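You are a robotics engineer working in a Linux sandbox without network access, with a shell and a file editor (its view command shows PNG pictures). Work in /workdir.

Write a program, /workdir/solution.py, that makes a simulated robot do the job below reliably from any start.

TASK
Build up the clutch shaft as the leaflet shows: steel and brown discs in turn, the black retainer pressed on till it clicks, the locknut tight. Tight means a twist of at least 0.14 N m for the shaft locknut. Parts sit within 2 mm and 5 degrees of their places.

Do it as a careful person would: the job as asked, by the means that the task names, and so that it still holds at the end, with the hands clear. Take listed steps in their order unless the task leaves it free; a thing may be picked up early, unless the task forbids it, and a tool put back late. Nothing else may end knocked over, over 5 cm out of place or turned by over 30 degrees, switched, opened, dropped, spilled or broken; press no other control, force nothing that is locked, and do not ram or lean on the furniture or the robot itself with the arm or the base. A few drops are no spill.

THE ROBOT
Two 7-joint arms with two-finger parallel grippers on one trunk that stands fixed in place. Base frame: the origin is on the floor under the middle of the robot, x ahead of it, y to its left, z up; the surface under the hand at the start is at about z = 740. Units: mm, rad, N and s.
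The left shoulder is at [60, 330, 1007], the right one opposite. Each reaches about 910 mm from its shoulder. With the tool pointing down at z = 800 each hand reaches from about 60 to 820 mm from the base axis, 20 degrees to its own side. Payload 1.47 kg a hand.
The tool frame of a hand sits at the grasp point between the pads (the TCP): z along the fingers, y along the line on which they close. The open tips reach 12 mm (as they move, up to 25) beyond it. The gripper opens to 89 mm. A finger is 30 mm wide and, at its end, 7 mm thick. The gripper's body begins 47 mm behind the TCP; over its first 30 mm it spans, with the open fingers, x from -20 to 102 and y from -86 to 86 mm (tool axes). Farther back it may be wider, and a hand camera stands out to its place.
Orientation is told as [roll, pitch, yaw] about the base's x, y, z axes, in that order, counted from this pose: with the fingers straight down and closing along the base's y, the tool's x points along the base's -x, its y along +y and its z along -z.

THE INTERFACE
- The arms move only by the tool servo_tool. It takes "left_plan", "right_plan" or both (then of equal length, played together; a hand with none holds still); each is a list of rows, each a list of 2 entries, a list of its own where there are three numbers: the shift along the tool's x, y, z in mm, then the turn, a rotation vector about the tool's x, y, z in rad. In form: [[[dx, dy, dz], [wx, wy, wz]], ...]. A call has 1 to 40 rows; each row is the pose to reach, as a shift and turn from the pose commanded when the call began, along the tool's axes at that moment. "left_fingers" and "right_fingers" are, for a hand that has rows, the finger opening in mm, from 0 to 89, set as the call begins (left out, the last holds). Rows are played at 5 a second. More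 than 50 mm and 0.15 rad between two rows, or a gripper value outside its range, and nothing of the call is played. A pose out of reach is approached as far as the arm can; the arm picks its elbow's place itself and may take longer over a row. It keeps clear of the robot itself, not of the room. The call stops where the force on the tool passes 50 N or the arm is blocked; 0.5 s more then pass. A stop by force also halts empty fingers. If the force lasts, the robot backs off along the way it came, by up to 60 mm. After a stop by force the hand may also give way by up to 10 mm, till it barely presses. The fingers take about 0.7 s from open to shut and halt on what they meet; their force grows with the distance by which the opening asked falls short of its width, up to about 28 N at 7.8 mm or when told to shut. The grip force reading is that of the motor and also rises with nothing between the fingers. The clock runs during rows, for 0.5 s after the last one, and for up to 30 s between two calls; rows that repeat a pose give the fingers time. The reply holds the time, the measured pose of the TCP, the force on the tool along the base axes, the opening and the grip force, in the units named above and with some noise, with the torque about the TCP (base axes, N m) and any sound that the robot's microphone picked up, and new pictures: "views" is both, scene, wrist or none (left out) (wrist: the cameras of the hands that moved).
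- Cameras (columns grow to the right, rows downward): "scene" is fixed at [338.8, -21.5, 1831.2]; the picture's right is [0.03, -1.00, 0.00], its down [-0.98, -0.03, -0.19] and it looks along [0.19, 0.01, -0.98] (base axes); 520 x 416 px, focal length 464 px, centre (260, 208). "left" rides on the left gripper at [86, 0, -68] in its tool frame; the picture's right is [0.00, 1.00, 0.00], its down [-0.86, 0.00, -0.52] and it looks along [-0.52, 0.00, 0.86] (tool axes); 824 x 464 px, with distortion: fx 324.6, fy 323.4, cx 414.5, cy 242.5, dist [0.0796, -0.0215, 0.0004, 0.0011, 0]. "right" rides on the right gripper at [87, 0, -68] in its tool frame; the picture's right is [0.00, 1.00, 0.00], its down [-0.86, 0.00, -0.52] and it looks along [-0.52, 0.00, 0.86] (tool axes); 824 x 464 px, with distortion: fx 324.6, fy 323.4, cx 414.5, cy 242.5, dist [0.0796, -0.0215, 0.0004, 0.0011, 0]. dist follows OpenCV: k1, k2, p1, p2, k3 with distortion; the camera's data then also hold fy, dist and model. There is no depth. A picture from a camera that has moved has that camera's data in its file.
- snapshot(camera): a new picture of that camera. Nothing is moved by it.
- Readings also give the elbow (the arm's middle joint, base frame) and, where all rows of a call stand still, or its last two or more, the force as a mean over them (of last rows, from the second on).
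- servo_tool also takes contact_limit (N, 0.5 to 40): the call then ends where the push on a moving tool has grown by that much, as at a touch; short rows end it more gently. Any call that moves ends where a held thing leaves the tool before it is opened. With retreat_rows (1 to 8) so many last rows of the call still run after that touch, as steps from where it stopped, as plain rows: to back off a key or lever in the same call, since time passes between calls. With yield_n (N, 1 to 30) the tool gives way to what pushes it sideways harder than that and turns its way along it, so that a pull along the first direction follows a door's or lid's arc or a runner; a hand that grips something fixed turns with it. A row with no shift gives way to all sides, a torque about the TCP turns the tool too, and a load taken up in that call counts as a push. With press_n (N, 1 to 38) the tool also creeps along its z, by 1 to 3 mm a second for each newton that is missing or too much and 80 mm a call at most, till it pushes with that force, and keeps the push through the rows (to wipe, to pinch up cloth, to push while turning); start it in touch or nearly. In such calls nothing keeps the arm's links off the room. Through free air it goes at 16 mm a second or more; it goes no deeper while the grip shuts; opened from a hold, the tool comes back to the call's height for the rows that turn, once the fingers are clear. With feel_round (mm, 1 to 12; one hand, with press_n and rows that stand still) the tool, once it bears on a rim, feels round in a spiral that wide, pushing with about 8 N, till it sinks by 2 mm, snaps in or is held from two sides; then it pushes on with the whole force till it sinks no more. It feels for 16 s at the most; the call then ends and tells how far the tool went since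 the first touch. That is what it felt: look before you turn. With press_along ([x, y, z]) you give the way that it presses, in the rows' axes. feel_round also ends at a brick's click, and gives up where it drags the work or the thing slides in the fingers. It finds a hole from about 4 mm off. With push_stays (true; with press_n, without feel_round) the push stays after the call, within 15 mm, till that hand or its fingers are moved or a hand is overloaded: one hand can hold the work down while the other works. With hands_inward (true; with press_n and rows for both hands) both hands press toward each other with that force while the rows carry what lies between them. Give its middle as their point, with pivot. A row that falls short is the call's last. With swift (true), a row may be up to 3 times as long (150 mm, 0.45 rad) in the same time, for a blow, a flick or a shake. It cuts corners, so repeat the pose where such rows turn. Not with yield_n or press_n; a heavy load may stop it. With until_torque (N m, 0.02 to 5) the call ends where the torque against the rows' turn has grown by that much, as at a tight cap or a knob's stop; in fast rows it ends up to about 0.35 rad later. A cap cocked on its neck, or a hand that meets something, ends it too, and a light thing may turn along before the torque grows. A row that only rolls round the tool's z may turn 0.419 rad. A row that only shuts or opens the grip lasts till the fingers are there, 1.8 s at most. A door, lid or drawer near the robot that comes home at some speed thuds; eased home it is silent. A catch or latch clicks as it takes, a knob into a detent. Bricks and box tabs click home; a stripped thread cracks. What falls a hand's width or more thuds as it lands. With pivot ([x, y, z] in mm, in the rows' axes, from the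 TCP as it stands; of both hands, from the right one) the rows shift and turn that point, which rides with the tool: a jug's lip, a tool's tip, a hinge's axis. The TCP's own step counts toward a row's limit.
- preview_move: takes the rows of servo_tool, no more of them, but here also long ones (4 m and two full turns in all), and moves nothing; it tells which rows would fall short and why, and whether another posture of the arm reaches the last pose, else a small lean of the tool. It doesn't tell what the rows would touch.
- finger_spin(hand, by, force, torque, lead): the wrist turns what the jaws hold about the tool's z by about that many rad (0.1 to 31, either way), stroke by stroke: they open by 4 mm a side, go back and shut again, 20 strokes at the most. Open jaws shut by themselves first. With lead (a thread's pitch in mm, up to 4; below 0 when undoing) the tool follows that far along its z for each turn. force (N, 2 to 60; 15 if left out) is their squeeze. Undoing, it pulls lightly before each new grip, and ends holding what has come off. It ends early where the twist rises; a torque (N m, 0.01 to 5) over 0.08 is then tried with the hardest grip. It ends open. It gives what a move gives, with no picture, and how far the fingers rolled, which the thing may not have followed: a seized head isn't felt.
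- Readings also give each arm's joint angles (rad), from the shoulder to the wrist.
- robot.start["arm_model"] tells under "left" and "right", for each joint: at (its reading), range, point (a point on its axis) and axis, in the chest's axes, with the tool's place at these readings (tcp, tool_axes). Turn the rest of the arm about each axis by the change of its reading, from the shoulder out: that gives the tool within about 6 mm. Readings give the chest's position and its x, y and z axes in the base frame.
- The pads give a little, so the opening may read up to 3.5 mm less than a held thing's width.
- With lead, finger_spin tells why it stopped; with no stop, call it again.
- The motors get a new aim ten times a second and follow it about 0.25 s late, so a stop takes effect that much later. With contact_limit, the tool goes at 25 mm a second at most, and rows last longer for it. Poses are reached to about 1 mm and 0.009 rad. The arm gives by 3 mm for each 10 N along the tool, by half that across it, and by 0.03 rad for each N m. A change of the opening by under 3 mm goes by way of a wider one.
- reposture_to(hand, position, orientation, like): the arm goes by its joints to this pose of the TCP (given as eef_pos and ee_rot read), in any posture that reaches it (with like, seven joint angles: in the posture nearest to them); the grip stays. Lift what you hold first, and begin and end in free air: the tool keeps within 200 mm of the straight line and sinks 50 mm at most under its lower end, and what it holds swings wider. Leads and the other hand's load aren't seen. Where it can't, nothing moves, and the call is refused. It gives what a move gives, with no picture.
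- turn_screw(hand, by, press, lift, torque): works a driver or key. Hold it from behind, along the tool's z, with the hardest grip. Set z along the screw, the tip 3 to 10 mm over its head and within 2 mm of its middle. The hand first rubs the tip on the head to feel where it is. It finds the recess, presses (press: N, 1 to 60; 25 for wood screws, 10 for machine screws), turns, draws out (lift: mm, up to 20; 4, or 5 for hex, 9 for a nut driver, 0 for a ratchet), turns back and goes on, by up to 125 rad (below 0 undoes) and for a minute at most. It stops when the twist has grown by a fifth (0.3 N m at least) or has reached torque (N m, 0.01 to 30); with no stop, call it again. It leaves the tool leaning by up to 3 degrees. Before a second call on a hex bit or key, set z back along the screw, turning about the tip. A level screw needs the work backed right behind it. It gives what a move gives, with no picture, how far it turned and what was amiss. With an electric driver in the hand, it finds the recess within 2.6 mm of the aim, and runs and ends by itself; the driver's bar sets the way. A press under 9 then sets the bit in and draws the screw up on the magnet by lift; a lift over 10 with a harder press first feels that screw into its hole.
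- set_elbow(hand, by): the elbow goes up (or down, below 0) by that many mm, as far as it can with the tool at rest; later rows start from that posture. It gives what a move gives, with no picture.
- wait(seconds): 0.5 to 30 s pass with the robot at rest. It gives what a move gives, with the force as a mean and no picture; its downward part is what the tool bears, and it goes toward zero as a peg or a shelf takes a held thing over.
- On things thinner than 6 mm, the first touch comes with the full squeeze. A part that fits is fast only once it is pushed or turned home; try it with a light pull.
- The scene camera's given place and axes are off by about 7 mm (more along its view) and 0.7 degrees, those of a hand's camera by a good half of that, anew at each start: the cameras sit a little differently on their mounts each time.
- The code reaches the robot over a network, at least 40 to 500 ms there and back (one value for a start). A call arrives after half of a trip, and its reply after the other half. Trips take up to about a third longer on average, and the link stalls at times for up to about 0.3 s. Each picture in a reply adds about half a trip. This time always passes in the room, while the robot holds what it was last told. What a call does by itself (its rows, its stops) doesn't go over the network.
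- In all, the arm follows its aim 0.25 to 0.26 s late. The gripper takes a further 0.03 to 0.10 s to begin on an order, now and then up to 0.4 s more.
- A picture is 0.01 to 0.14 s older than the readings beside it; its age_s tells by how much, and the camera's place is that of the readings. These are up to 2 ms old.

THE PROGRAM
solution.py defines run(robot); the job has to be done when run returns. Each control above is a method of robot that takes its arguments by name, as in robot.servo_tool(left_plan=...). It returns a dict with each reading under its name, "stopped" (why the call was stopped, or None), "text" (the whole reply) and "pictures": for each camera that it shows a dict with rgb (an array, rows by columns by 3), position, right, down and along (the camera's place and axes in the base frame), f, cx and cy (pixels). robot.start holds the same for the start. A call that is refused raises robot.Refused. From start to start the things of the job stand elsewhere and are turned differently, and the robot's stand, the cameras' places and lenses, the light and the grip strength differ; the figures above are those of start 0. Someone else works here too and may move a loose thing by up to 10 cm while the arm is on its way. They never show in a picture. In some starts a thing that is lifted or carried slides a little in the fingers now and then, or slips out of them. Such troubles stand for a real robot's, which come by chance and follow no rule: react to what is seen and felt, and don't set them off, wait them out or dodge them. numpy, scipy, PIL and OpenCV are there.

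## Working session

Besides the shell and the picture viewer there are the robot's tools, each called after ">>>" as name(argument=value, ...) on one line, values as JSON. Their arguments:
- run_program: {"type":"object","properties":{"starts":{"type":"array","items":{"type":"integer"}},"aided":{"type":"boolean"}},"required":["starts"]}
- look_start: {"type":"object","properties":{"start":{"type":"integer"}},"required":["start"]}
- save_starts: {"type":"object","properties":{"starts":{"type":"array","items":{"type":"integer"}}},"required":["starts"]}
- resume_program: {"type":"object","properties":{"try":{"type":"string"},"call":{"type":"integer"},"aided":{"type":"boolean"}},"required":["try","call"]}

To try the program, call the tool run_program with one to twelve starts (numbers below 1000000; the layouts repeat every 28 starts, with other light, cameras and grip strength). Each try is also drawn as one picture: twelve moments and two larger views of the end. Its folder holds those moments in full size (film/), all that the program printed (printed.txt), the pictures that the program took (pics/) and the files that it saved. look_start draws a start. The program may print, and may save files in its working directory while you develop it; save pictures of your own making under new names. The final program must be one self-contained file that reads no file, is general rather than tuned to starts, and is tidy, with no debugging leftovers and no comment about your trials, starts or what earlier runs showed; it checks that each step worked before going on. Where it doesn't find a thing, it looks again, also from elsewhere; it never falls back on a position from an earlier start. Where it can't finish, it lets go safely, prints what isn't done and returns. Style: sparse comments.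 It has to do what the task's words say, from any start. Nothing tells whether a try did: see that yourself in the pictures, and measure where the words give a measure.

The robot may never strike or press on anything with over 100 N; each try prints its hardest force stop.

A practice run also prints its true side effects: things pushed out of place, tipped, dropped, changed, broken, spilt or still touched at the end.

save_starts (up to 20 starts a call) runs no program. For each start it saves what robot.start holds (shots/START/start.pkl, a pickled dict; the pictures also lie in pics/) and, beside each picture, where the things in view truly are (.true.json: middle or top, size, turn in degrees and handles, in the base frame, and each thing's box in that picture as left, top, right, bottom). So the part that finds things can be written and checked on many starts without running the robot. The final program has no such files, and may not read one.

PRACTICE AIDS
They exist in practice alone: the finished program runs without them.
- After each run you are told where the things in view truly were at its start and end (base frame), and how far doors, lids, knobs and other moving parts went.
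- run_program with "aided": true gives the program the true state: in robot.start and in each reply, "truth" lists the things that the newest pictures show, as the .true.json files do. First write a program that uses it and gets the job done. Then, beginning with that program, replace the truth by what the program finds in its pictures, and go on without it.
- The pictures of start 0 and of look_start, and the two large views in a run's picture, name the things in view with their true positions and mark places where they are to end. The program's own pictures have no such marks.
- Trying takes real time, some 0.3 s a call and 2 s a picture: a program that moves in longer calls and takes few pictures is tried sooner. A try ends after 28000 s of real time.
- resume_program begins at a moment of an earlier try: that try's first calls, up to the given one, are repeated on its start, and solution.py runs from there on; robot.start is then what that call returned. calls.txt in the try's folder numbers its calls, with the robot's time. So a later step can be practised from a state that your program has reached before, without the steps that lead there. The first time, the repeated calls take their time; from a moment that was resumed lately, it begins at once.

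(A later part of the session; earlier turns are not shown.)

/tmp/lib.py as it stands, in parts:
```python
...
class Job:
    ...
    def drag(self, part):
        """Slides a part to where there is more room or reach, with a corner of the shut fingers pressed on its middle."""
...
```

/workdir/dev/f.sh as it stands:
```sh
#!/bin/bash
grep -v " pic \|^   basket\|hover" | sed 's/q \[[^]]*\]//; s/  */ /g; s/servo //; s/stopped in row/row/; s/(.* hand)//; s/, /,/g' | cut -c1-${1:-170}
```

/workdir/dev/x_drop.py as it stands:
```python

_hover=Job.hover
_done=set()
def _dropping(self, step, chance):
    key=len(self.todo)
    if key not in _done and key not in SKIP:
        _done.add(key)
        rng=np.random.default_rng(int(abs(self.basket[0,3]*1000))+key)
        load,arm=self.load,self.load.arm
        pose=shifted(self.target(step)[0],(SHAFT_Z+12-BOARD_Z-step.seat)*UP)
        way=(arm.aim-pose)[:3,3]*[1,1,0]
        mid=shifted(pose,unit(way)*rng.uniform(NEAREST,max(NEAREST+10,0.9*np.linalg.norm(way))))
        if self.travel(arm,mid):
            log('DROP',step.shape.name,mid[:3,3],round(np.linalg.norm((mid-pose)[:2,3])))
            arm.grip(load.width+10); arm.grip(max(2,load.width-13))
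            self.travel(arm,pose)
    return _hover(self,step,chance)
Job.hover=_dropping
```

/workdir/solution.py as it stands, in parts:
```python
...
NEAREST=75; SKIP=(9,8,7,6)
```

>>> run_program(starts=[43,29,40,48], aided=true)

```text
start 43: the program ran to its end; ended at 583 s after 382 calls; force stops 0; side effects: none; picture: runs/026_start43/film.png
truly, at the start (base frame, mm): clutch piston middle [439.0, 192.0, 751.0], turned 108.0 degrees; green return spring middle [558.0, 220.0, 759.0], turned -143.0 degrees; splined hub middle [789.0, -359.0, 762.0], turned -116.0 degrees; lugged steel disc middle [710.0, 85.0, 762.0], turned -90.0 degrees; brown sintered disc middle [710.0, -125.0, 762.0], turned -90.0 degrees; lugged steel disc middle [640.0, 185.0, 762.0], turned -90.0 degrees; brown sintered disc middle [640.0, -225.0, 762.0], turned -90.0 degrees; lugged steel disc middle [710.0, 285.0, 762.0], turned -90.0 degrees; brown sintered disc middle [710.0, -325.0, 762.0], turned -90.0 degrees; thick backing disc middle [733.0, 185.0, 765.0], turned -90.0 degrees; brass thrust washer middle [530.0, -145.0, 762.0], turned -90.0 degrees; clutch pinion middle [447.0, -256.0, 748.0], turned -113.0 degrees; blue sealed bearing middle [623.0, -155.0, 757.0], turned 132.0 degrees; black spring retainer middle [894.0, 234.0, 744.0], turned -75.0 degrees; shaft locknut middle [479.0, -344.0, 759.0], turned 180.0 degrees; clutch basket middle [555.0, -20.0, 811.0], turned -90.0 degrees
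truly, at the end (base frame, mm): clutch piston middle [555.0, -21.0, 793.0], turned -157.0 degrees; green return spring middle [556.0, -20.0, 800.0], turned -82.0 degrees; splined hub middle [789.0, -359.0, 762.0], turned -116.0 degrees; lugged steel disc middle [710.0, 85.0, 762.0], turned -90.0 degrees; brown sintered disc middle [710.0, -125.0, 762.0], turned -90.0 degrees; lugged steel disc middle [640.0, 185.0, 762.0], turned -90.0 degrees; brown sintered disc middle [640.0, -225.0, 762.0], turned -90.0 degrees; lugged steel disc middle [710.0, 285.0, 762.0], turned -90.0 degrees; brown sintered disc middle [710.0, -325.0, 762.0], turned -90.0 degrees; thick backing disc middle [733.0, 185.0, 765.0], turned -90.0 degrees; brass thrust washer middle [530.0, -145.0, 762.0], turned -90.0 degrees; clutch pinion middle [447.0, -256.0, 748.0], turned -113.0 degrees; blue sealed bearing middle [623.0, -155.0, 757.0], turned 132.0 degrees; black spring retainer middle [894.0, 234.0, 744.0], turned -75.0 degrees; shaft locknut middle [479.0, -344.0, 759.0], turned -180.0 degrees; teal t-shirt middle [373.0, 702.0, 794.0], its own corners (two of the hem, then the upper outer ends) [[433.0, 709.0, 746.0], [422.0, 735.0, 745.0], [454.0, 703.0, 758.0], [411.0, 798.0, 783.0]], the middle of its top edge [353.0, 752.0, 848.0], 10% lying open
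Trying again: the piston slipped from the fingers.
Trying again: the spring slipped from the fingers.
Trying again: the retainer is not where it was.
Trying again: the retainer is not where it was.
Trying again: neither hand gets there.
Trying again: neither hand gets there.
Trying again: neither hand gets there.
Trying again: neither hand gets there.
Trying again: neither hand gets there.
Trying again: neither hand gets there.
Trying again: neither hand gets there.
Trying again: neither hand gets there.
Trying again: neither hand gets there.
Trying again: neither hand gets there.
Trying again: neither hand gets there.
Trying again: neither hand gets there.
Trying again: neither hand gets there.
Trying again: neither hand gets there.
Trying again: neither hand gets there.
Trying again: neither hand gets there.
Trying again: neither hand gets there.
Trying again: neither hand gets there.
Not done: the retainer could not be fitted. Still to fit: retainer, hub, steel disc, brown disc, steel disc, brown disc, steel disc, brown disc, backing disc, washer, pinion, bearing, locknut.

start 29: the program ran to its end; ended at 2632 s after 1377 calls; force stops 0; side effects: none; picture: runs/026_start29/film.png
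truly, at the start (base frame, mm): clutch piston middle [528.0, 231.0, 763.0], turned -99.0 degrees; green return spring middle [658.0, -100.0, 759.0], turned 71.0 degrees; splined hub middle [455.0, 21.0, 760.0], turned 150.0 degrees; lugged steel disc middle [710.0, -15.0, 762.0], turned -90.0 degrees; brown sintered disc middle [710.0, -225.0, 762.0], turned -90.0 degrees; lugged steel disc middle [640.0, 85.0, 762.0], turned -90.0 degrees; brown sintered disc middle [640.0, -325.0, 762.0], turned -90.0 degrees; lugged steel disc middle [710.0, 185.0, 762.0], turned -90.0 degrees; brown sintered disc middle [710.0, -425.0, 762.0], turned -90.0 degrees; thick backing disc middle [733.0, 85.0, 765.0], turned -90.0 degrees; brass thrust washer middle [530.0, -245.0, 762.0], turned -90.0 degrees; clutch pinion middle [796.0, -460.0, 754.0], turned -45.0 degrees; blue sealed bearing middle [423.0, -230.0, 745.0], turned -55.0 degrees; black spring retainer middle [402.0, 141.0, 744.0], turned 96.0 degrees; shaft locknut middle [643.0, -161.0, 759.0], turned -108.0 degrees; clutch basket middle [555.0, -120.0, 811.0], turned -90.0 degrees
truly, at the end (base frame, mm): clutch piston middle [554.0, -120.0, 793.0], turned -113.0 degrees; green return spring middle [554.0, -119.0, 800.0], turned 61.0 degrees; splined hub middle [556.0, 21.0, 771.0], turned 157.0 degrees; lugged steel disc middle [710.0, -15.0, 762.0], turned -90.0 degrees; brown sintered disc middle [710.0, -225.0, 762.0], turned -90.0 degrees; lugged steel disc middle [640.0, 85.0, 762.0], turned -90.0 degrees; brown sintered disc middle [640.0, -325.0, 762.0], turned -90.0 degrees; lugged steel disc middle [710.0, 185.0, 762.0], turned -90.0 degrees; brown sintered disc middle [710.0, -425.0, 762.0],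 turned -90.0 degrees; thick backing disc middle [733.0, 85.0, 765.0], turned -90.0 degrees; brass thrust washer middle [530.0, -245.0, 762.0], turned -90.0 degrees; clutch pinion middle [796.0, -460.0, 754.0], turned -45.0 degrees; blue sealed bearing middle [423.0, -230.0, 745.0], turned -55.0 degrees; black spring retainer middle [555.0, -120.0, 811.0], turned -3.0 degrees; shaft locknut middle [643.0, -161.0, 759.0], turned -108.0 degrees; grey laundry tote middle [480.0, 590.0, 782.0], turned -180.0 degrees
Trying again: the piston slipped from the fingers.
Trying again: the spring slipped from the fingers.
Trying again: the retainer was not gripped as meant.
Trying again: the retainer is not where it was.
Trying again: the retainer slipped from the fingers.
Trying again: the retainer could not be gripped where it lay.
Trying again: the hub slipped from the fingers.
Trying again: the hub is not where it was.
Trying again: the hub is not where it was.
Trying again: the hub is not where it was.
Trying again: the hub is not where it was.
Trying again: the hub is not where it was.
Trying again: the hub was not found.
Trying again: the hub is not where it was.
Trying again: the hub is not where it was.
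Trying again: the hub is not where it was.
Trying again: the hub is not where it was.
Trying again: the hub was not found.
Trying again: the hub is not where it was.
Trying again: the hub was not found.
Trying again: the hub is not where it was.
Trying again: the hub is not where it was.
Trying again: the hub is not where it was.
Trying again: the hub is not where it was.
Trying again: the hub is not where it was.
Not done: the hub could not be fitted. Still to fit: hub, steel disc, brown disc, steel disc, brown disc, steel disc, brown disc, backing disc, washer, pinion, bearing, locknut.

start 40: the program ran to its end; ended at 2639 s after 1780 calls; force stops 0; side effects: none; picture: runs/026_start40/film.png
truly, at the start (base frame, mm): clutch piston middle [436.0, 191.0, 751.0], turned -128.0 degrees; green return spring middle [806.0, 169.0, 747.0], turned -2.0 degrees; splined hub middle [600.0, 2.0, 766.0], turned 8.0 degrees; lugged steel disc middle [710.0, -15.0, 762.0], turned -90.0 degrees; brown sintered disc middle [710.0, -225.0, 762.0], turned -90.0 degrees; lugged steel disc middle [640.0, 85.0, 762.0], turned -90.0 degrees; brown sintered disc middle [640.0, -325.0, 762.0], turned -90.0 degrees; lugged steel disc middle [710.0, 185.0, 762.0], turned -90.0 degrees; brown sintered disc middle [710.0, -425.0, 762.0], turned -90.0 degrees; thick backing disc middle [733.0, 85.0, 765.0], turned -90.0 degrees; brass thrust washer middle [530.0, -245.0, 762.0], turned -90.0 degrees; clutch pinion middle [463.0, -354.0, 756.0], turned -137.0 degrees; blue sealed bearing middle [814.0, -440.0, 745.0], turned 149.0 degrees; black spring retainer middle [547.0, 211.0, 756.0], turned 166.0 degrees; shaft locknut middle [514.0, -469.0, 759.0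], turned -37.0 degrees; clutch basket middle [555.0, -120.0, 811.0], turned -90.0 degrees
truly, at the end (base frame, mm): clutch piston middle [555.0, -119.0, 793.0], turned -47.0 degrees; green return spring middle [664.0, 96.0, 771.0], turned -83.0 degrees; splined hub middle [600.0, 2.0, 766.0], turned 8.0 degrees; lugged steel disc middle [710.0, -15.0, 762.0], turned -90.0 degrees; brown sintered disc middle [710.0, -225.0, 762.0], turned -90.0 degrees; lugged steel disc middle [640.0, 85.0, 762.0], turned -90.0 degrees; brown sintered disc middle [640.0, -325.0, 762.0], turned -90.0 degrees; lugged steel disc middle [710.0, 185.0, 762.0], turned -90.0 degrees; brown sintered disc middle [710.0, -425.0, 762.0], turned -90.0 degrees; thick backing disc middle [733.0, 85.0, 765.0], turned -90.0 degrees; brass thrust washer middle [530.0, -245.0, 762.0], turned -90.0 degrees; clutch pinion middle [463.0, -354.0, 756.0], turned -137.0 degrees; blue sealed bearing middle [814.0, -440.0, 745.0], turned 149.0 degrees; black spring retainer middle [547.0, 211.0, 756.0], turned 166.0 degrees; shaft locknut middle [514.0, -469.0, 759.0], turned -37.0 degrees; teal t-shirt middle [372.0, 603.0, 794.0], its own corners (two of the hem, then the upper outer ends) [[432.0, 609.0, 746.0], [421.0, 635.0, 745.0], [453.0, 603.0, 758.0], [411.0, 698.0, 783.0]], the middle of its top edge [353.0, 652.0, 848.0], 10% lying open
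Trying again: the piston slipped from the fingers.
Trying again: the spring slipped from the fingers.
Trying again: the spring slipped from the fingers.
Trying again: the spring was not found.
Trying again: the spring is not where it was.
Trying again: the spring was not found.
Trying again: the spring is not where it was.
Trying again: the spring was not found.
Trying again: the spring was not found.
Trying again: the spring was not found.
Trying again: the spring was not found.
Trying again: the spring was not found.
Trying again: the spring was not found.
Trying again: the spring was not found.
Trying again: the spring was not found.
Trying again: the spring was not found.
Trying again: the spring was not found.
Trying again: the spring was not found.
Trying again: the spring was not found.
Trying again: the spring was not found.
Not done: the spring could not be fitted. Still to fit: spring, retainer, hub, steel disc, brown disc, steel disc, brown disc, steel disc, brown disc, backing disc, washer, pinion, bearing, locknut.

start 48: the program ran to its end; ended at 2126 s after 1402 calls; force stops 0; side effects: cs hub was dropped, not set down; cs backing was dropped, not set down; cs piston was dropped, not set down; cs pinion was dropped, not set down; picture: runs/026_start48/film.png
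truly, at the start (base frame, mm): clutch piston middle [455.0, -147.0, 758.0], turned 93.0 degrees; green return spring middle [742.0, 259.0, 754.0], turned -160.0 degrees; splined hub middle [506.0, -4.0, 766.0], turned 24.0 degrees; lugged steel disc middle [710.0, -15.0, 762.0], turned -90.0 degrees; brown sintered disc middle [710.0, -225.0, 762.0], turned -90.0 degrees; lugged steel disc middle [640.0, 85.0, 762.0], turned -90.0 degrees; brown sintered disc middle [640.0, -325.0, 762.0], turned -90.0 degrees; lugged steel disc middle [710.0, 185.0, 762.0], turned -90.0 degrees; brown sintered disc middle [710.0, -425.0, 762.0], turned -90.0 degrees; thick backing disc middle [733.0, 85.0, 765.0], turned -90.0 degrees; brass thrust washer middle [530.0, -245.0, 762.0], turned -90.0 degrees; clutch pinion middle [733.0, -325.0, 760.0], turned -90.0 degrees; blue sealed bearing middle [780.0, -404.0, 755.0], turned 60.0 degrees; black spring retainer middle [629.0, 255.0, 753.0], turned -79.0 degrees; shaft locknut middle [552.0, -346.0, 759.0], turned 5.0 degrees; clutch basket middle [555.0, -120.0, 811.0], turned -90.0 degrees
truly, at the end (base frame, mm): splined hub middle [555.0, -119.0, 809.0], turned 62.0 degrees; lugged steel disc middle [556.0, -120.0, 794.0], turned -90.0 degrees; lugged steel disc middle [555.0, -120.0, 806.0], turned -90.0 degrees; lugged steel disc middle [555.0, -120.0, 800.0], turned -90.0 degrees; thick backing disc middle [556.0, -120.0, 814.0], turned -90.0 degrees; clutch pinion middle [555.0, -119.0, 834.0], turned -120.0 degrees; blue sealed bearing middle [556.0, -119.0, 847.0], turned 36.0 degrees; shaft locknut middle [555.0, -119.0, 860.0], turned 30.0 degrees; grey laundry tote middle [480.0, 590.0, 782.0], turned -180.0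 degrees; red t-shirt middle [590.0, 581.0, 796.0], its own corners (two of the hem, then the upper outer ends) [[651.0, 518.0, 745.0], [644.0, 566.0, 746.0], [593.0, 700.0, 745.0], [685.0, 581.0, 745.0]], the middle of its top edge [584.0, 649.0, 817.0], 12% lying open; orange cloth middle [561.0, -648.0, 758.0], its own corners [[546.0, -665.0, 741.0], [500.0, -589.0, 741.0], [581.0, -558.0, 741.0], [600.0, -723.0, 741.0]], 26% lying open
Trying again: the piston slipped from the fingers.
Trying again: the piston slipped from the fingers.
Trying again: the spring slipped from the fingers.
Trying again: the retainer slipped from the fingers.
Trying again: the hub slipped from the fingers.
Trying again: the steel disc slipped from the fingers.
Trying again: the steel disc slipped from the fingers.
Trying again: the brown disc slipped from the fingers.
Trying again: the brown disc slipped from the fingers.
Trying again: the steel disc slipped from the fingers.
Trying again: the steel disc slipped from the fingers.
Trying again: the backing disc slipped from the fingers.
Trying again: the backing disc is not where it was.
Trying again: the washer slipped from the fingers.
Trying again: the pinion slipped from the fingers.
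Trying again: the bearing slipped from the fingers.
Trying again: the locknut slipped from the fingers.
The clutch shaft is built up and the locknut is tight.
```

```bash
cd /workdir
sed -n '/STEP retainer 0/,/STEP retainer 4/p' runs/026_start43/log.txt | dev/f.sh 210 | grep -v preview | head -70; sed -n '/STEP retainer 2/,/STEP retainer 3/p' runs/026_start43/log.txt | grep preview | cut -c1-200 | head
```

```text
STEP retainer 0
 #162 267s l [331.4,451.3,1017.6] [-0.002,0.0,0.998] F [-0.3,-1.2,-0.2] w 18.9 0.1 
 #164 271s r [795.4,-239.2,865.2] [0.562,-0.216,-1.068] F [-0.4,0.0,-0.1] w 88.4 0.1 
 #166 272s r [784.3,-202.9,851.2] [0.569,-0.211,-1.07] F [-0.6,-0.6,0.0] w 88.4 0.1 
 #169 277s r [768.2,-161.6,859.8] [-0.391,0.464,2.586] F [-0.1,0.5,0.2] w 88.4 0.1 
 #170 279s r [763.0,-148.4,861.1] [-0.598,0.007,1.768] F [0.2,-0.5,0.0] w 88.4 0.1 
 close retainer [ 825.87 -185.95 776.24] tilt 67 yaw -113 m 0.28 | err [ -68.13 -419.95 32.24] true tilt 0
MISHAP the retainer is not where it was
STEP retainer 1
 #173 284s r [683.9,-221.8,944.8] [0.253,0.548,-2.494] F [-0.2,0.4,-1.0] w 88.4 0.0 
 #176 287s r [723.9,-178.0,892.1] [0.568,-0.211,-1.065] F [0.1,-0.3,0.5] w 88.4 0.1 
 #179 291s r [827.3,-132.4,911.9] [0.26,0.552,-2.436] F [-0.3,0.8,0.9] w 88.4 0.1 
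 #182 294s r [824.9,-273.1,910.3] [-0.449,0.417,2.363] F [-0.7,-0.5,0.1] w 88.4 0.1 
 #185 297s r [665.3,-233.9,891.3] [-0.571,-0.213,1.457] F [0.0,-0.3,0.5] w 88.4 0.0 
 found retainer [ 837.82 -189.29 766.82] tilt 77 yaw -90 m 0.24 | err [ -56.18 -423.29 22.82] true tilt 0
 #187 304s r [665.0,-234.9,981.3] [-0.571,-0.211,1.459] F [0.7,0.5,-0.5] w 88.4 0.0 
 #188 306s r repos [664.1,-233.8,980.4] [-0.569,-0.213,1.459] F [-0.1,-1.0,0.2] w 88.4 0.0 
 #190 311s r [739.7,-215.4,901.4] [0.394,0.462,-2.204] F [0.0,0.9,0.5] w 88.4 0.1 
 #191 314s r [788.4,-203.2,851.2] [0.452,-0.4,-0.719] F [0.1,1.3,0.4] w 88.4 0.1 
 #194 319s r [770.1,-211.1,868.3] [-0.175,0.576,3.011] F [-0.1,1.0,-0.4] w 88.4 0.0 
 #195 323s r [759.0,-214.7,879.0] [-0.567,-0.206,1.433] F [0.1,0.0,0.6] w 88.4 0.0 
 close retainer [ 827.73 -185.16 775.49] tilt 73 yaw -107 m 0.26 | err [ -66.27 -419.16 31.49] true tilt 0
MISHAP the retainer is not where it was
STEP retainer 2
 #198 325s r [787.6,-168.6,941.5] [-0.281,-0.108,1.386] F [0.0,-0.2,0.8] w 88.4 0.1 
 #201 330s r [782.5,-170.4,925.3] [0.166,0.257,-2.381] F [-0.3,-0.4,0.5] w 88.4 0.1 
 #202 332s r [781.3,-170.4,919.8] [0.3,0.003,-1.403] F [0.1,-0.1,-0.4] w 88.4 0.1 
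 #205 336s r [835.1,-146.5,913.4] [0.002,0.599,-2.911] F [0.6,-0.4,0.7] w 88.4 0.1 
 #208 340s r [844.2,-349.1,862.4] [-0.601,0.007,1.676] F [-0.1,-0.4,-0.1] w 88.4 0.1 
 #211 345s r [710.2,-231.3,882.3] [0.508,0.332,-1.935] F [-0.5,0.0,-1.1] w 88.4 0.1 
 #212 348s r [656.1,-183.1,890.5] [0.562,-0.21,-1.056] F [-0.5,0.2,0.2] w 88.4 0.1 
 #215 354s r [379.0,-88.5,926.8] [0.216,0.211,-1.751] F [-0.1,0.0,-0.3] w 88.4 0.1 
 #218 356s r [393.5,-266.7,949.3] [0.0,0.002,-2.529] F [0.4,0.9,0.3] w 88.4 0.1 
 #221 358s r [390.0,-415.3,946.2] [0.001,0.002,-2.969] F [0.0,-0.5,-0.6] w 88.4 0.0 
 #224 361s r [582.7,-102.2,947.8] [-0.003,0.0,-2.726] F [1.1,0.1,-0.2] w 88.4 0.0 
 #227 364s r [592.9,-224.4,948.1] [-0.004,-0.002,2.115] F [0.5,0.0,0.5] w 88.4 0.0 
 #230 367s r [606.6,-438.8,926.8] [0.0,-0.001,1.442] F [-0.5,0.5,-0.1] w 88.4 0.0 
 #233 370s r [780.5,-107.9,927.4] [-0.119,0.278,3.049] F [-0.1,-0.3,-0.2] w 88.4 0.1 
 #236 373s r [808.6,-336.4,887.2] [-0.274,0.115,2.063] F [-0.3,0.1,0.4] w 88.4 0.1 
 #239 375s r [724.7,-378.8,933.1] [-0.215,0.209,2.232] F [0.4,-0.1,0.2] w 88.4 0.0 
 #242 380s r [394.4,-439.0,1004.6] [0.053,-0.01,-1.506] F [-0.2,0.1,-0.8] w 88.4 0.0 
 #243 381s r [330.8,-450.3,1020.1] [-0.002,0.0,-1.0] F [0.0,-0.1,0.2] w 88.4 0.1 
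 #245 384s l [414.6,81.1,946.5] [0.002,0.005,1.698] F [0.6,0.3,0.2] w 88.4 0.0 
 #248 389s l [439.6,232.8,927.9] [0.0,-0.002,-2.295] F [-0.5,-0.1,-0.2] w 88.4 0.0 
 #251 392s l [422.6,339.4,948.2] [0.003,0.002,-1.467] F [-0.1,-0.5,-0.2] w 88.4 0.0 
 #254 394s l [594.8,25.0,949.3] [0.0,0.0,-2.054] F [0.1,-0.2,-0.2] w 88.4 0.0 
 #257 397s l [627.3,237.5,928.8] [0.003,-0.002,-2.187] F [-0.9,0.1,0.7] w 88.4 0.0 
 #260 399s l [661.4,404.2,917.6] [-0.229,-0.098,-1.888] F [0.3,0.0,0.0] w 88.4 0.0 
 #263 403s l [806.2,47.7,913.3] [0.0,0.602,2.776] F [0.7,0.7,-0.3] w 88.4 0.0 
 #266 405s l [776.7,212.9,928.1] [0.0,0.299,2.981] F [0.1,1.3,-0.6] w 88.4 0.1 
 #269 407s l [779.9,389.6,977.9] [0.119,0.274,-2.676] F [-0.4,0.2,-1.1] w 88.4 0.1 
 found backing disc [733.01 184.96 764.55] tilt 0 yaw -0 m 0.73 | err [ 0.01 -0.04 -0.45] true tilt 0 dyaw -0.3
 found steel disc [709.79 285.16 762.46] tilt 1 yaw -0 m 0.74 | err [-0.21 0.16 0.46] true tilt 0 dyaw -0.1
 found steel disc [639.75 184.95 762.36] tilt 0 yaw 0 m 0.71 | err [-0.25 -0.05 0.36] true tilt 0 dyaw 0.0
 found steel disc [709.98 85.09 763.03] tilt 1 yaw 0 m 0.74 | err [-0.02 0.09 1.03] true tilt 0 dyaw 0.0
 found brown disc [ 710.05 -124.97 762.33] tilt 1 yaw 30 m 0.61 | err [0.05 0.03 0.33] true tilt 0 dyaw 0.1
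 found bearing [ 623.11 -154.94 756.63] tilt 1 yaw -0 m 0.72 | err [ 0.11 0.06 -0.37] true tilt 0
 found brown disc [ 710.22 -324.75 762.27] tilt 0 yaw 30 m 0.59 | err [0.22 0.25 0.27] true tilt 0 dyaw -0.2
 found pinion [ 446.96 -255.93 747.44] tilt 0 yaw 8 m 0.48 | err [-0.04 0.07 -0.56] true tilt 0 dyaw 6.3
 found brown disc [ 640.01 -224.79 762.47] tilt 0 yaw 29 m 0.61 | err [0.01 0.21 0.47] true tilt 0 dyaw -0.5
 found washer [ 530.6 -144.4 762.11] tilt 2 yaw 0 m 0.70 | err [0.6 0.6 0.11] true tilt 0
 found locknut [ 479.12 -344.03 758.94] tilt 2 yaw 2 m 0.54 | err [ 0.12 -0.03 -0.06] true tilt 0 dyaw 2.1
 found hub [ 788.28 -358.65 760.93] tilt 24 yaw 122 m 0.51 | err [-0.72 0.35 -1.07] true tilt 25 dyaw -1.7
 found retainer [893.82 234.25 743.27] tilt 4 yaw -0 m 0.50 | err [-0.18 0.25 -0.73] true tilt 0
 #272 424s l [811.8,244.7,838.3] [-0.003,0.302,3.023] F [0.3,-0.4,0.5] w 88.8 0.3 
 #275 429s l [850.7,283.9,844.3] [-0.562,-0.209,1.136] F [1.2,-0.6,0.6] w 88.4 0.1 
 close retainer [893.71 234.2 743.66] tilt 1 yaw 0 m 0.74 | err [-0.29 0.2 -0.34] true tilt 0
MISHAP neither hand gets there
STEP retainer 3
 #278 435s l [813.6,242.7,838.7] [0.0,0.295,3.028] F [-0.7,0.8,-0.2] w 88.4 0.1 
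```

View /workdir/runs/026_start43/film.png

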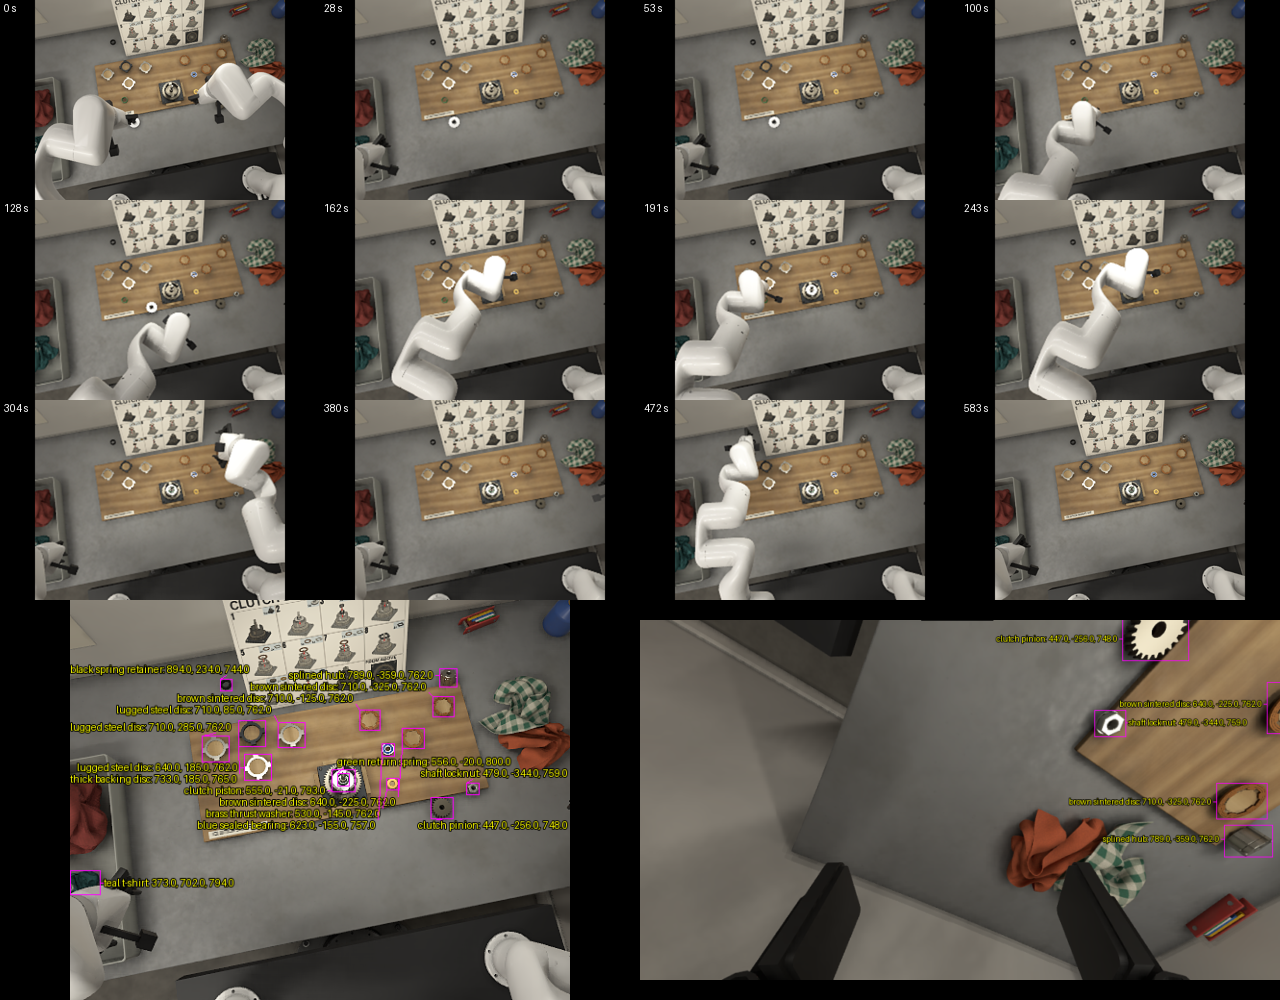

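```bash
cd /workdir/dev; cat t_mem.py; cat data.py | head -40; cat p2_camera.py p4_fit.py; grep "found\|calibrated" ../runs/026_start43/log.txt | head -18 | cut -c1-150
```

```text
from data import *
import resource
def rss(): return resource.getrusage(resource.RUSAGE_SELF).ru_maxrss//1024
S=pickle.load(open(f'/workdir/runs/{sys.argv[1]}/shots.pkl','rb'))[:16]
views=[];t0=time.process_time()
print('start',rss())
for h in SIDE:
    own=[]
    for x in S:
        if x['cam']==h:
            p=dict(x['pic']); p['rgb']=cv2.imdecode(p['rgb'],1); own.append(View(p,89,np.zeros(6)))
    calibrate(own); g=table_colour(own)
    for v in own: v.grey=g
    views+=own
    print('cal',rss(),time.process_time()-t0)
b=find_basket(views); print('basket',rss(),time.process_time()-t0,b.place,b.match)
B=frame([*b.place[:2],BOARD_Z+BASKET.height/2],about_z(heading(b.pose)))
f=find_parts([s.shape for s in STEPS],views,grid(np.arange(300,950,2.0),B[1,3]+np.arange(-500,500,2.0),BOARD_Z+3),[Sighting(BASKET,B,[])])
print('parts',rss(),time.process_time()-t0,len(f),np.array(sorted(s.match for s in f)))
from collections import Counter
print(Counter(k for v in views for k in v.fields))
import sys,glob,pickle,os,re,time
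src=''.join(open(f).read() for f in sorted(glob.glob('/workdir/dev/p[0-9]_*.py')))
open('/tmp/lib.py','w').write(src)
exec(compile(src,'/tmp/lib.py','exec'))
np.set_printoptions(precision=2,suppress=True,linewidth=170)
KEYS=dict(piston='piston',spring='return spring',retainer='retainer',hub='hub',steel='steel disc',brown='brown',backing='backing',washer='washer',pinion='pinion',bearing='bearing',nut='locknut',basket='basket',board='board',leaflet='leaflet')
def kind_of(name):
    for k,v in KEYS.items():
        if v in name: return k
class Run:
    def __init__(s,d,recal=False):
        s.dir=d if '/' in d else f'/workdir/runs/{d}'
        s.S=pickle.load(open(s.dir+'/shots.pkl','rb')); s.views=[]; off=dict(left=0,right=0); cnt=dict(left=0,right=0)
        for i,x in enumerate(s.S):
            p=dict(x['pic']); p['rgb']=cv2.imdecode(p['rgb'],1)
            h=x['cam']; e=np.array(x['read'][h+'_eef_pos'])-View(p,0,np.zeros(6)).tool[:3,3]; cnt[h]=min(cnt[h]+1,4); off[h]=off[h]+(e-off[h])/cnt[h]
            v=View(p,x['read'][h+'_grip_width'],np.zeros(6),off[h]); v.cam=x['cam']; v.tag=x['tag']; v.read=x['read']; v.i=i
            v.truth=[dict(t,kind=kind_of(t['name'])) for t in x['truth'] or [] if kind_of(t['name'])]
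            s.views.append(v)
        c=s.dir+'/cal.pkl'
        if recal or not os.path.exists(c):
            pickle.dump({h:calibrate([v for v in s.views if v.cam==h and v.tag=='survey']) for h in SIDE},open(c,'wb'))
        s.cal=pickle.load(open(c,'rb'))
        for v in s.views: v.remount(s.cal[v.cam][0])
        s.survey=[v for v in s.views if v.tag=='survey']
        for h in SIDE:
            g=table_colour([v for v in s.survey if v.cam==h])
            for v in s.views:
                if v.cam==h: v.grey=g
        s.truth={}
        for v in s.survey:
            for t in v.truth:
                if 'size' in t: s.truth[t['name'],t['centre'][0]//20,t['centre'][1]//20]=t
        s.truth=list(s.truth.values())
    def t(s,kind): return [t for t in s.truth if t['kind']==kind][0]
    def looks(s,kind): return [v for v in s.views if kind_of(v.tag)==kind]
    def drop(s):
        for v in s.views: v.fields={}
RUNS=sorted([os.path.basename(d) for d in glob.glob('/workdir/runs/012_*')],key=lambda d:int(d.split('start')[1]))
def montage(ims,n,out='/workdir/dev/m.png'):


# ---------------------------------------------------------------- cameras

class View:
    """One picture of a hand camera, with the pose of the tool that took it."""

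    MOUNT = frame([86.5, 0, -68.35], turn([0, -0.5438, 0]) @ about_z(PI / 2))

    def __init__(self, picture, opening, mount_error, offset=0.0, grey=0.0):
        self.rgb, self.opening, self.grey = np.ascontiguousarray(picture["rgb"]), opening, grey
        self.K = np.array([[picture["f"], 0, picture["cx"]],
                           [0, picture.get("fy", picture["f"]), picture["cy"]], [0, 0, 1]], float)
        self.dist = np.array(picture.get("dist", np.zeros(5)), float)
        axes = np.array([picture["right"], picture["down"], picture["along"]]).T
        self.given = frame(np.add(picture["position"], offset), Rotation.from_matrix(axes).as_matrix())
        self.tool = self.given @ inverse(self.MOUNT)
        self.fields = {}
        self.remount(mount_error)

    def remount(self, error):
        self.pose = self.given @ frame(error[:3], turn(error[3:]))
        self.eye, self.axes = self.pose[:3, 3], self.pose[:3, :3]

    def project(self, points):
        q = (np.asarray(points, float) - self.eye) @ self.axes
        depth = np.maximum(q[..., 2], 1e-3)
        x, y = np.clip(q[..., 0] / depth, -1.8, 1.8), np.clip(q[..., 1] / depth, -1.3, 1.3)
        k1, k2, p1, p2, k3 = self.dist
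        r = x * x + y * y
        g = 1 + r * (k1 + r * (k2 + r * k3))
        u = x * g + 2 * p1 * x * y + p2 * (r + 2 * x * x)
        v = y * g + p1 * (r + 2 * y * y) + 2 * p2 * x * y
        return np.stack([self.K[0, 0] * u + self.K[0, 2], self.K[1, 1] * v + self.K[1, 2]], -1)

    def normalised(self, pixels):
        flat = cv2.undistortPointsIter(np.asarray(pixels, float).reshape(-1, 1, 2), self.K, self.dist,
                                       None, None, (cv2.TERM_CRITERIA_COUNT, 15, 0)).reshape(-1, 2)
        return np.c_[flat, np.ones(len(flat))]

    def on_level(self, pixels, z):
        rays = self.normalised(pixels) @ self.axes.T
        return self.eye + rays * ((z - self.eye[2]) / np.minimum(rays[:, 2], -1e-3))[:, None]

    def sample(self, image, pixels):
        shape = pixels.shape[:-1]
        flat = pixels.reshape(-1, 2).astype(np.float32)
        grid = np.resize(flat, (-(-len(flat) // 1024), 1024, 2))
        values = cv2.remap(image, grid, None, cv2.INTER_LINEAR)
        return values.reshape(-1, *image.shape[2:])[:len(flat)].reshape(shape + image.shape[2:])

    def scale(self, point):
        """Pixels for each mm at a point."""
        return self.K[0, 0] / max((point - self.eye) @ self.axes[:, 2], 30)

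    def gradient(self, blur):
        """Slopes along x and y of the brightness and of the warmth of the colour."""
        red, green, blue = np.log(self.rgb.astype(np.float32) + 25).transpose(2, 0, 1)
        layers = [cv2.GaussianBlur(layer, (0, 0), blur * wider)
                  for layer, wider in (((red + green + blue) / 3, 1), ((red - blue) * 0.8, 1.2))]
        return np.dstack([cv2.Scharr(layer, -1, *order, scale=blur / 25) for layer in layers for order in ((1, 0), (0, 1))])

    def edge_field(self, blur):
        """Edges as vectors of their doubled angle, about 1 long whatever their contrast."""
        slopes = self.gradient(max(blur, 0.8))
        x, y = slopes[..., ::2], slopes[..., 1::2]
        energy = (slopes ** 2).sum(2)
        norm = 0.7 * (energy + cv2.GaussianBlur(energy, (0, 0), 2.5 + 1.4 * blur) + 0.009 ** 2)
        field = np.dstack([(x * x - y * y).sum(2), 2 * (x * y).sum(2)]) * (self.clear / norm)[..., None]
        return cv2.GaussianBlur(field, (0, 0), np.clip(blur, 0.4, 2.5))

    def stored(self, make, blur, pixels):
        """Samples a field that is kept as 16-bit integers, to save memory."""
        if (make.__name__, blur) not in self.fields:
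            self.fields[make.__name__, blur] = np.round(make(blur) * 1e4).astype(np.int16)
        return self.sample(self.fields[make.__name__, blur], pixels) * np.float32(1e-4)

    def slopes(self, blur, pixels):
        return self.stored(self.gradient, 0.8 * 1.35 ** min(round(np.log(max(blur, 0.8) / 0.8) / 0.3), 7), pixels)

    def edges(self, blur, pixels):
        return self.stored(self.edge_field, round(2 * blur) / 2 if blur < 2 else min(round(blur), 6), pixels)

    def colours(self, pixels):
        """Logarithms of green, and of red and blue over green, against the grey of the table."""
        red, green, blue = np.moveaxis(np.log(self.sample(self.rgb, pixels) + 8.0), -1, 0)
        return np.stack([green, red - green, blue - green], -1) - self.grey

    @cached_property
    def features(self):
        sift = cv2.SIFT_create(2500, contrastThreshold=0.01, enable_precise_upscale=True)
        keys, codes = sift.detectAndCompute(cv2.cvtColor(self.rgb, cv2.COLOR_RGB2GRAY),
                                            cv2.erode(self.clear, np.ones((15, 15))))
        if not keys:
            return [], []
        return self.normalised([key.pt for key in keys]), np.sqrt(codes / codes.sum(1, keepdims=True))

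    @cached_property
    def clear(self):
        """1 where the fingers are not in the way."""
        mask = np.zeros(self.rgb.shape[:2], np.uint8)
        mask[5:-3, 3:-3] = 1
        half, tip = self.opening / 2, tip_reach(self.opening)
        finger = [(half, tip), (half + 7, tip), (half, tip - 50), (half + 17, tip - 45)]
        link = [(half + 4, tip - 36), (half + 20, tip - 38), (half + 26, tip - 50), (half + 4, -60), (55, -60)]
        for side, (section, width) in product((-1, 1), ((finger, 15), (link, 13))):
            corners = [(x, side * y, z) for x in (-width, width) for y, z in section]
            hull = cv2.convexHull(np.round(self.project(apply(self.tool, corners))).astype(np.int32))
            cv2.fillConvexPoly(mask, hull, 0)
            cv2.polylines(mask, [hull], True, 0, 3)
        return mask


def match_views(views):
    """Features seen in two pictures: the numbers of the two views, the two rays, and a weight."""
    seen = [(n, *view.features) for n, view in enumerate(views) if len(view.features[0]) > 10]
    rows = [np.zeros((0, 9))]
    for (a, rays_a, codes_a), (b, rays_b, codes_b) in combinations(seen, 2):
        likeness = codes_a @ codes_b.T
        best, gaps = likeness.argmax(1), np.sqrt(np.maximum(2 + 2 * np.partition(-likeness, 1)[:, :2], 0))
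        good = (gaps[:, 0] < 0.75 * gaps[:, 1]) & (likeness.argmax(0)[best] == np.arange(len(best)))
        if good.sum() > 4 and np.linalg.norm(views[a].eye - views[b].eye) > 15:
            rows.append(np.c_[np.tile([a, b, (1 + good.sum() / 40) ** -0.5], (good.sum(), 1)),
                              rays_a[good], rays_b[best[good]]])
    rows = np.concatenate(rows)
    return rows[:, 0].astype(int), rows[:, 1].astype(int), rows[:, 3:6], rows[:, 6:], rows[:, 2]


def calibrate(views):
    """Finds how the camera really sits on its hand. Returns that, and the matched features as points in space."""
    a, b, rays_a, rays_b, weight = match_views(views)
    given, scale = np.array([view.given for view in views]), np.array([4, 4, 4, 0.006, 0.006, 0.006])

    def meet(error):
        poses = given @ frame(error[:3], turn(error[3:]))
        p, q = (np.einsum("nij,nj->ni", poses[k, :3, :3], unit(rays)) for k, rays in ((a, rays_a), (b, rays_b)))
        base, normal = poses[b, :3, 3] - poses[a, :3, 3], np.cross(p, q)
        spread = np.linalg.norm(np.c_[np.cross(base, p), np.cross(base, q)], axis=1)
        reach = (np.cross(base, q) * normal).sum(1) / np.maximum((normal ** 2).sum(1), 1e-9)
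        gap = views[0].K[0, 0] * (base * normal).sum(1) / spread
        return gap, poses[a, :3, 3] + p * reach[:, None], np.linalg.norm(normal, axis=1) * np.sign(reach)

    def misses(error):
        gap, points, parallax = meet(error)
        return np.r_[gap, (points[:, 2] - BOARD_Z) * parallax / 2]

    def cost(error):
        return weights @ np.log1p((misses(error) / 0.4) ** 2) + 0.2 * ((error / scale) ** 2).sum()

    def solve(error):
        for softness in (2.0, 0.8, 0.4):
            for _ in range(6):
                miss = misses(error)
                J = np.stack([(misses(error + 0.01 * e) - miss) / 0.01 for e in np.diag(scale)], 1)
                w = weights / (softness ** 2 + miss ** 2)
                pull = J.T @ (w * miss) + 0.2 * error / scale
                error = error - scale * np.linalg.solve(J.T @ (J * w[:, None]) + 0.2 * np.eye(6), pull)
        return error

    gap, points, parallax = meet(np.zeros(6))
    usable = (abs(gap) < 15) & (parallax > 0) & (points[:, 2] > TABLE_Z - 50)
    if usable.sum() < 40:
        raise Mishap("a hand camera sees too little to be calibrated")
    weights = np.r_[usable * weight, 0 * weight]
    error = min(map(solve, np.r_[np.zeros((1, 6)), np.diag(scale), -np.diag(scale)]), key=cost)
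    # The features on the board then fix the height.
    gap, points, parallax = meet(error)
    weights = np.r_[usable * weight, ((abs(gap) < 0.8) & (parallax > 0.15) & (abs(points[:, 2] - BOARD_Z) < 5)) * weight]
    error = solve(error)
    for view in views:
        view.remount(error)
    gap, points, parallax = meet(error)
    return error, points[(abs(gap) < 0.8) & (parallax > 0.15)]


# ---------------------------------------------------------------- fitting shapes to pictures

CAMERA_SWAY = 0.35


def outline(shape, edges, poses, view, blockers=()):
    """The edges of a shape in several poses as a view sees them: points, pixels, normals and visible lengths."""
    R, p = poses[:, :3, :3], poses[:, None, :3, 3]
    eye = (view.eye - p) @ R
    points, tangents = (np.broadcast_to(edges[:, k:k + 3], (len(poses), len(edges), 3)) for k in (0, 3))
    face, side, length = edges[:, 6:].T
    ray = eye - points
    wall_shows = (ray[..., 0] * edges[:, 4] - ray[..., 1] * edges[:, 3]) * side > 0
    weight = np.maximum(np.clip(4 * face * unit(ray)[..., 2] - 0.4, 0, 1), wall_shows * (side > 0))
    weight = np.maximum(weight, wall_shows * np.clip(4 * abs(unit(ray)[..., 2]) - 0.4, 0, 1)) * length
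    away, towards = np.hypot(eye[..., 0], eye[..., 1]), np.arctan2(eye[..., 1], eye[..., 0])
    for _, radius, low, high in shape.rings:
        count = int((high - low) / 3)
        if count > 1 and radius < 40:
            z = np.tile(low + (np.arange(count) + 0.5) * (high - low) / count, 2)
            angle = towards + np.arccos(radius / np.maximum(away, radius)) * np.repeat([-1, 1], count)
            flank = np.stack([radius * np.cos(angle), radius * np.sin(angle), z + 0 * angle], -1)
            points, tangents = np.concatenate([points, flank], 1), np.concatenate([tangents, 0 * flank + UP], 1)
            weight = np.concatenate([weight, (away > radius) * np.full(2 * count, (high - low) / count)], 1)
    weight = weight * ~hidden(points, eye, shape.rings)
    points, tangents = points @ R.swapaxes(1, 2) + p, tangents @ R.swapaxes(1, 2)
    for rings, T in blockers:
        weight = weight * ~hidden(apply(inverse(T), points), apply(inverse(T), view.eye), rings)
    pixels = view.project(points)
    step = (view.project(points + 0.2 * tangents) - pixels) / 0.2
    weight = weight * np.linalg.norm(step, axis=-1) * view.sample(view.clear, pixels)
    return points, pixels, unit(step)[..., ::-1] * [1, -1], weight


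def support(shape, edges, poses, views, blur=0, shifts=np.zeros((1, 3)), blockers=()):
    """Edge length (px) that the pictures confirm, and the length that should show, for each pose and shift."""
    found, expected = np.zeros((len(poses), len(shifts))), np.zeros((len(poses), 1))
    centre = poses[:, :3, 3].mean(0)
    for view in views:
        _, pixels, normal, weight = outline(shape, edges, poses, view, blockers)
        owner, k = np.nonzero(weight)
        if not len(k):
            continue
        moves = (view.project(centre + shifts) - view.project(centre)).astype(np.float32)
        field = view.edges(blur * view.scale(centre), pixels[owner, k, None].astype(np.float32) + moves)
        nx, ny = normal[owner, k].T
        doubled = (np.c_[nx * nx - ny * ny, 2 * nx * ny] * weight[owner, k, None]).astype(np.float32)
        agreement = field[..., 0] * doubled[:, :1] + field[..., 1] * doubled[:, 1:]
        owners, firsts = np.unique(owner, return_index=True)
        found[owners] += np.add.reduceat(agreement, firsts)
        expected[:, 0] += weight.sum(1)
    return found, expected


def nearest_edges(view, pixels, normal, span, blur=0):
    """How far along its normal each pixel is from an edge, and how sure that edge is."""
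    offsets = np.linspace(-1.6 * span, 1.6 * span, 25)
    field = view.slopes(max(blur, span / 3.5), pixels[:, None] + offsets[:, None] * normal[:, None])
    strength = np.linalg.norm(np.einsum("nkcd,nd->nkc", field.reshape(*field.shape[:2], 2, 2), normal), axis=2)
    aligned = (strength / (np.linalg.norm(field, axis=2) + 1e-6)) ** 4
    peak = (strength[:, 1:-1] >= strength[:, :-2]) & (strength[:, 1:-1] > strength[:, 2:])
    merit = peak * (np.sqrt(strength) * aligned * np.exp(-0.5 * (offsets / span) ** 2))[:, 1:-1]
    n, k = np.arange(len(merit)), merit.argmax(1) + 1
    a, b, c = strength[n, k - 1], strength[n, k], strength[n, k + 1]
    gap = offsets[k] + (offsets[1] - offsets[0]) * np.clip((a - c) / (2 * (a - 2 * b + c) - 1e-9), -0.5, 0.5)
    return gap, (merit.max(1) > 0) * aligned[n, k] * b / (b + 0.02)


def snap(shape, edges, T, views, reaches, blockers=(), prior=None):
    """Moves a pose till its edges lie on those in the pictures. prior: a pose, axes, and the spread along them."""
    size = 6 + 2 * len(views)
    sway = np.zeros((len(views), 2))
    for reach in reaches:
        rows = []
        for n, view in enumerate(views):
            points, pixels, normal, weight = (v[0] for v in outline(shape, edges, T[None], view, blockers))
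            points, pixels, normal, weight = (v[weight > 0] for v in (points, pixels, normal, weight))
            if len(weight) < 4:
                continue
            scale = view.scale(T[:3, 3])
            span = max(1.2, reach * scale)
            gap, sure = nearest_edges(view, pixels + sway[n] * scale, normal, span,
                                      shape.grain * scale * (edges is shape.rough and shape.grain > 1))
            slope = np.stack([((view.project(points + 0.1 * e) - pixels) * normal).sum(1) / 0.1 for e in np.eye(3)], 1)
            row = np.zeros((len(gap), size))
            row[:, :6], row[:, 6 + 2 * n:8 + 2 * n] = np.c_[slope, np.cross(points - T[:3, 3], slope)], normal * scale
            rows.append(np.c_[row, gap, np.full(len(gap), 0.45 * span), sure * weight / 8])
        if not rows:
            break
        rows = np.concatenate(rows)
        J, (gap, slack, weight) = rows[:, :size], rows[:, size:].T
        firm = CAMERA_SWAY ** -2 if len(views) > 1 else 1e4
        stiffness = np.diag([0.01] * 3 + [3.0] * 3 + [firm] * (size - 6))
        pull = np.r_[np.zeros(6), -firm * sway.ravel()]
        if shape.radius < 40 and (not shape.order or edges is shape.rough):
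            stiffness[3:6, 3:6] += 1e6 * np.outer(T[:3, 2], T[:3, 2])
        if prior is not None:
            guess, axes, spread = prior
            axes = np.kron(np.eye(2), axes)
            firmness = axes @ np.diag(np.array(spread, float) ** -2) @ axes.T
            stiffness[:6, :6] += firmness
            pull[:6] = firmness @ np.r_[guess[:3, 3] - T[:3, 3], turn_vector(guess[:3, :3] @ T[:3, :3].T)]
        step = np.zeros(size)
        for _ in range(4):
            w = weight / (1 + ((gap - J @ step) / slack) ** 2) / slack ** 2
            step = np.linalg.solve(J.T @ (J * w[:, None]) + stiffness, J.T @ (w * gap) + pull)
        T = frame(T[:3, 3] + step[:3], turn(step[3:6]) @ T[:3, :3])
        sway += step[6:].reshape(-1, 2)
    return T


def best_turn(shape, T, views, blockers=()):
    angles = np.linspace(0, 2 * PI / shape.order, max(8, 120 // shape.order), endpoint=False)
    poses = np.array([T @ frame(R=about_z(angle)) for angle in angles])
    shifts = np.array(list(product((0, -1.2, 1.2), repeat=3))) if shape.grain > 1 else np.zeros((1, 3))
    found, _ = support(shape, shape.edges, poses, views, 0.35, shifts, blockers)
    k, n = np.unravel_index(found.argmax(), found.shape)
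    return shifted(poses[k], shifts[n])


class Sighting:
    """A shape at a pose, with how well the pictures bear that out."""

    def __init__(self, shape, T, views, blockers=()):
        self.shape, self.pose, self.place = shape, T, T[:3, 3]
        self.tilt, self.lowest = angle_between(T[:3, 2], UP), T[2, 3] - shape.depth(T[:3, :3])
        found, expected = np.zeros(3), np.zeros(3)
        sways = np.array(list(product((0, -0.5, 0.5), repeat=2)))
        for view in views:
            _, pixels, normal, weight = (v[0] for v in outline(shape, shape.edges, T[None], view, blockers))
            angle = 2 * np.arctan2(normal[:, 1], normal[:, 0])
            field = view.edges(0, pixels + view.scale(self.place) * sways[:, None])
            agreement = weight * (field[..., 0] * np.cos(angle) + field[..., 1] * np.sin(angle))
            main = np.angle(weight @ np.exp(1j * angle))
            sector = np.round((angle - main) * 3 / (2 * PI)).astype(int) % 3
            found += np.bincount(sector, agreement[agreement.sum(1).argmax()], 3)
            expected += np.bincount(sector, weight, 3)
        self.length = expected.sum()
        self.match = (found.sum() / (self.length + 30) + (found / (expected + 10)).min()) / 2


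def polish(shape, T, views, blockers=(), prior=None):
    T = snap(shape, shape.rough, T, views, (2.5, 1.8, 1.2), blockers, prior)
    if shape.reversible and T[2, 2] < 0:
        T = T @ frame(R=turn([PI, 0, 0]))
    if shape.order:
        T = best_turn(shape, T, views, blockers)
    return Sighting(shape, snap(shape, shape.edges, T, views, (1.2, 0.8, 0.5, 0.4), blockers, prior), views, blockers)
calibrated left [ 0.59  0.69 -0.05  0.   -0.01  0.  ]
calibrated right [ 2.24 -1.93  2.48 -0.   -0.   -0.  ]
  found steel disc [640.01 185.28 762.35] tilt 0 yaw 0 m 0.83 | err [0.01 0.28 0.35] true tilt 0 dyaw 0.0
  found steel disc [709.98  85.33 762.14] tilt 1 yaw 0 m 0.74 | err [-0.02  0.33  0.14] true tilt 0 dyaw 0.2
  found steel disc [709.85 285.12 762.73] tilt 1 yaw 0 m 0.74 | err [-0.15  0.12  0.73] true tilt 0 dyaw 0.0
  found backing disc [732.83 185.1  764.61] tilt 0 yaw 0 m 0.69 | err [-0.17  0.1  -0.39] true tilt 0 dyaw 0.1
  found bearing [ 623.69 -154.99  755.49] tilt 5 yaw -0 m 0.76 | err [ 0.69  0.01 -1.51] true tilt 0
  found brown disc [ 710.23 -324.52  762.21] tilt 1 yaw 29 m 0.62 | err [0.23 0.48 0.21] true tilt 0 dyaw -0.6
  found piston [438.95 192.11 749.73] tilt 2 yaw 0 m 0.66 | err [-0.05  0.11 -1.27] true tilt 0
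  found brown disc [ 640.24 -224.52  762.54] tilt 1 yaw 30 m 0.60 | err [0.24 0.48 0.54] true tilt 0 dyaw 0.3
  found brown disc [ 710.09 -124.65  762.29] tilt 1 yaw 30 m 0.57 | err [0.09 0.35 0.29] true tilt 0 dyaw -0.3
  found pinion [ 447.16 -255.61  747.78] tilt 0 yaw 8 m 0.45 | err [ 0.16  0.39 -0.22] true tilt 0 dyaw 6.3
  found spring [558.02 220.27 758.67] tilt 1 yaw 0 m 0.71 | err [ 0.02  0.27 -0.33] true tilt 0
  found washer [ 529.87 -143.81  762.97] tilt 3 yaw -0 m 0.72 | err [-0.13  1.19  0.97] true tilt 0
  found locknut [ 479.3  -343.74  758.14] tilt 4 yaw 1 m 0.50 | err [ 0.3   0.26 -0.86] true tilt 0 dyaw 1.2
  found hub [ 787.11 -357.21  762.81] tilt 156 yaw -56 m 0.30 | err [-1.89  1.79  0.81] true tilt 25 dyaw -0.2
  found retainer [ 834.92 -185.09  766.67] tilt 61 yaw -79 m 0.22 | err [ -59.08 -419.09   22.67] true tilt 0
  found piston [494.2   92.18 762.22] tilt 1 yaw 0 m 0.69 | err [ 0.2   0.18 -0.78] true tilt 0
```

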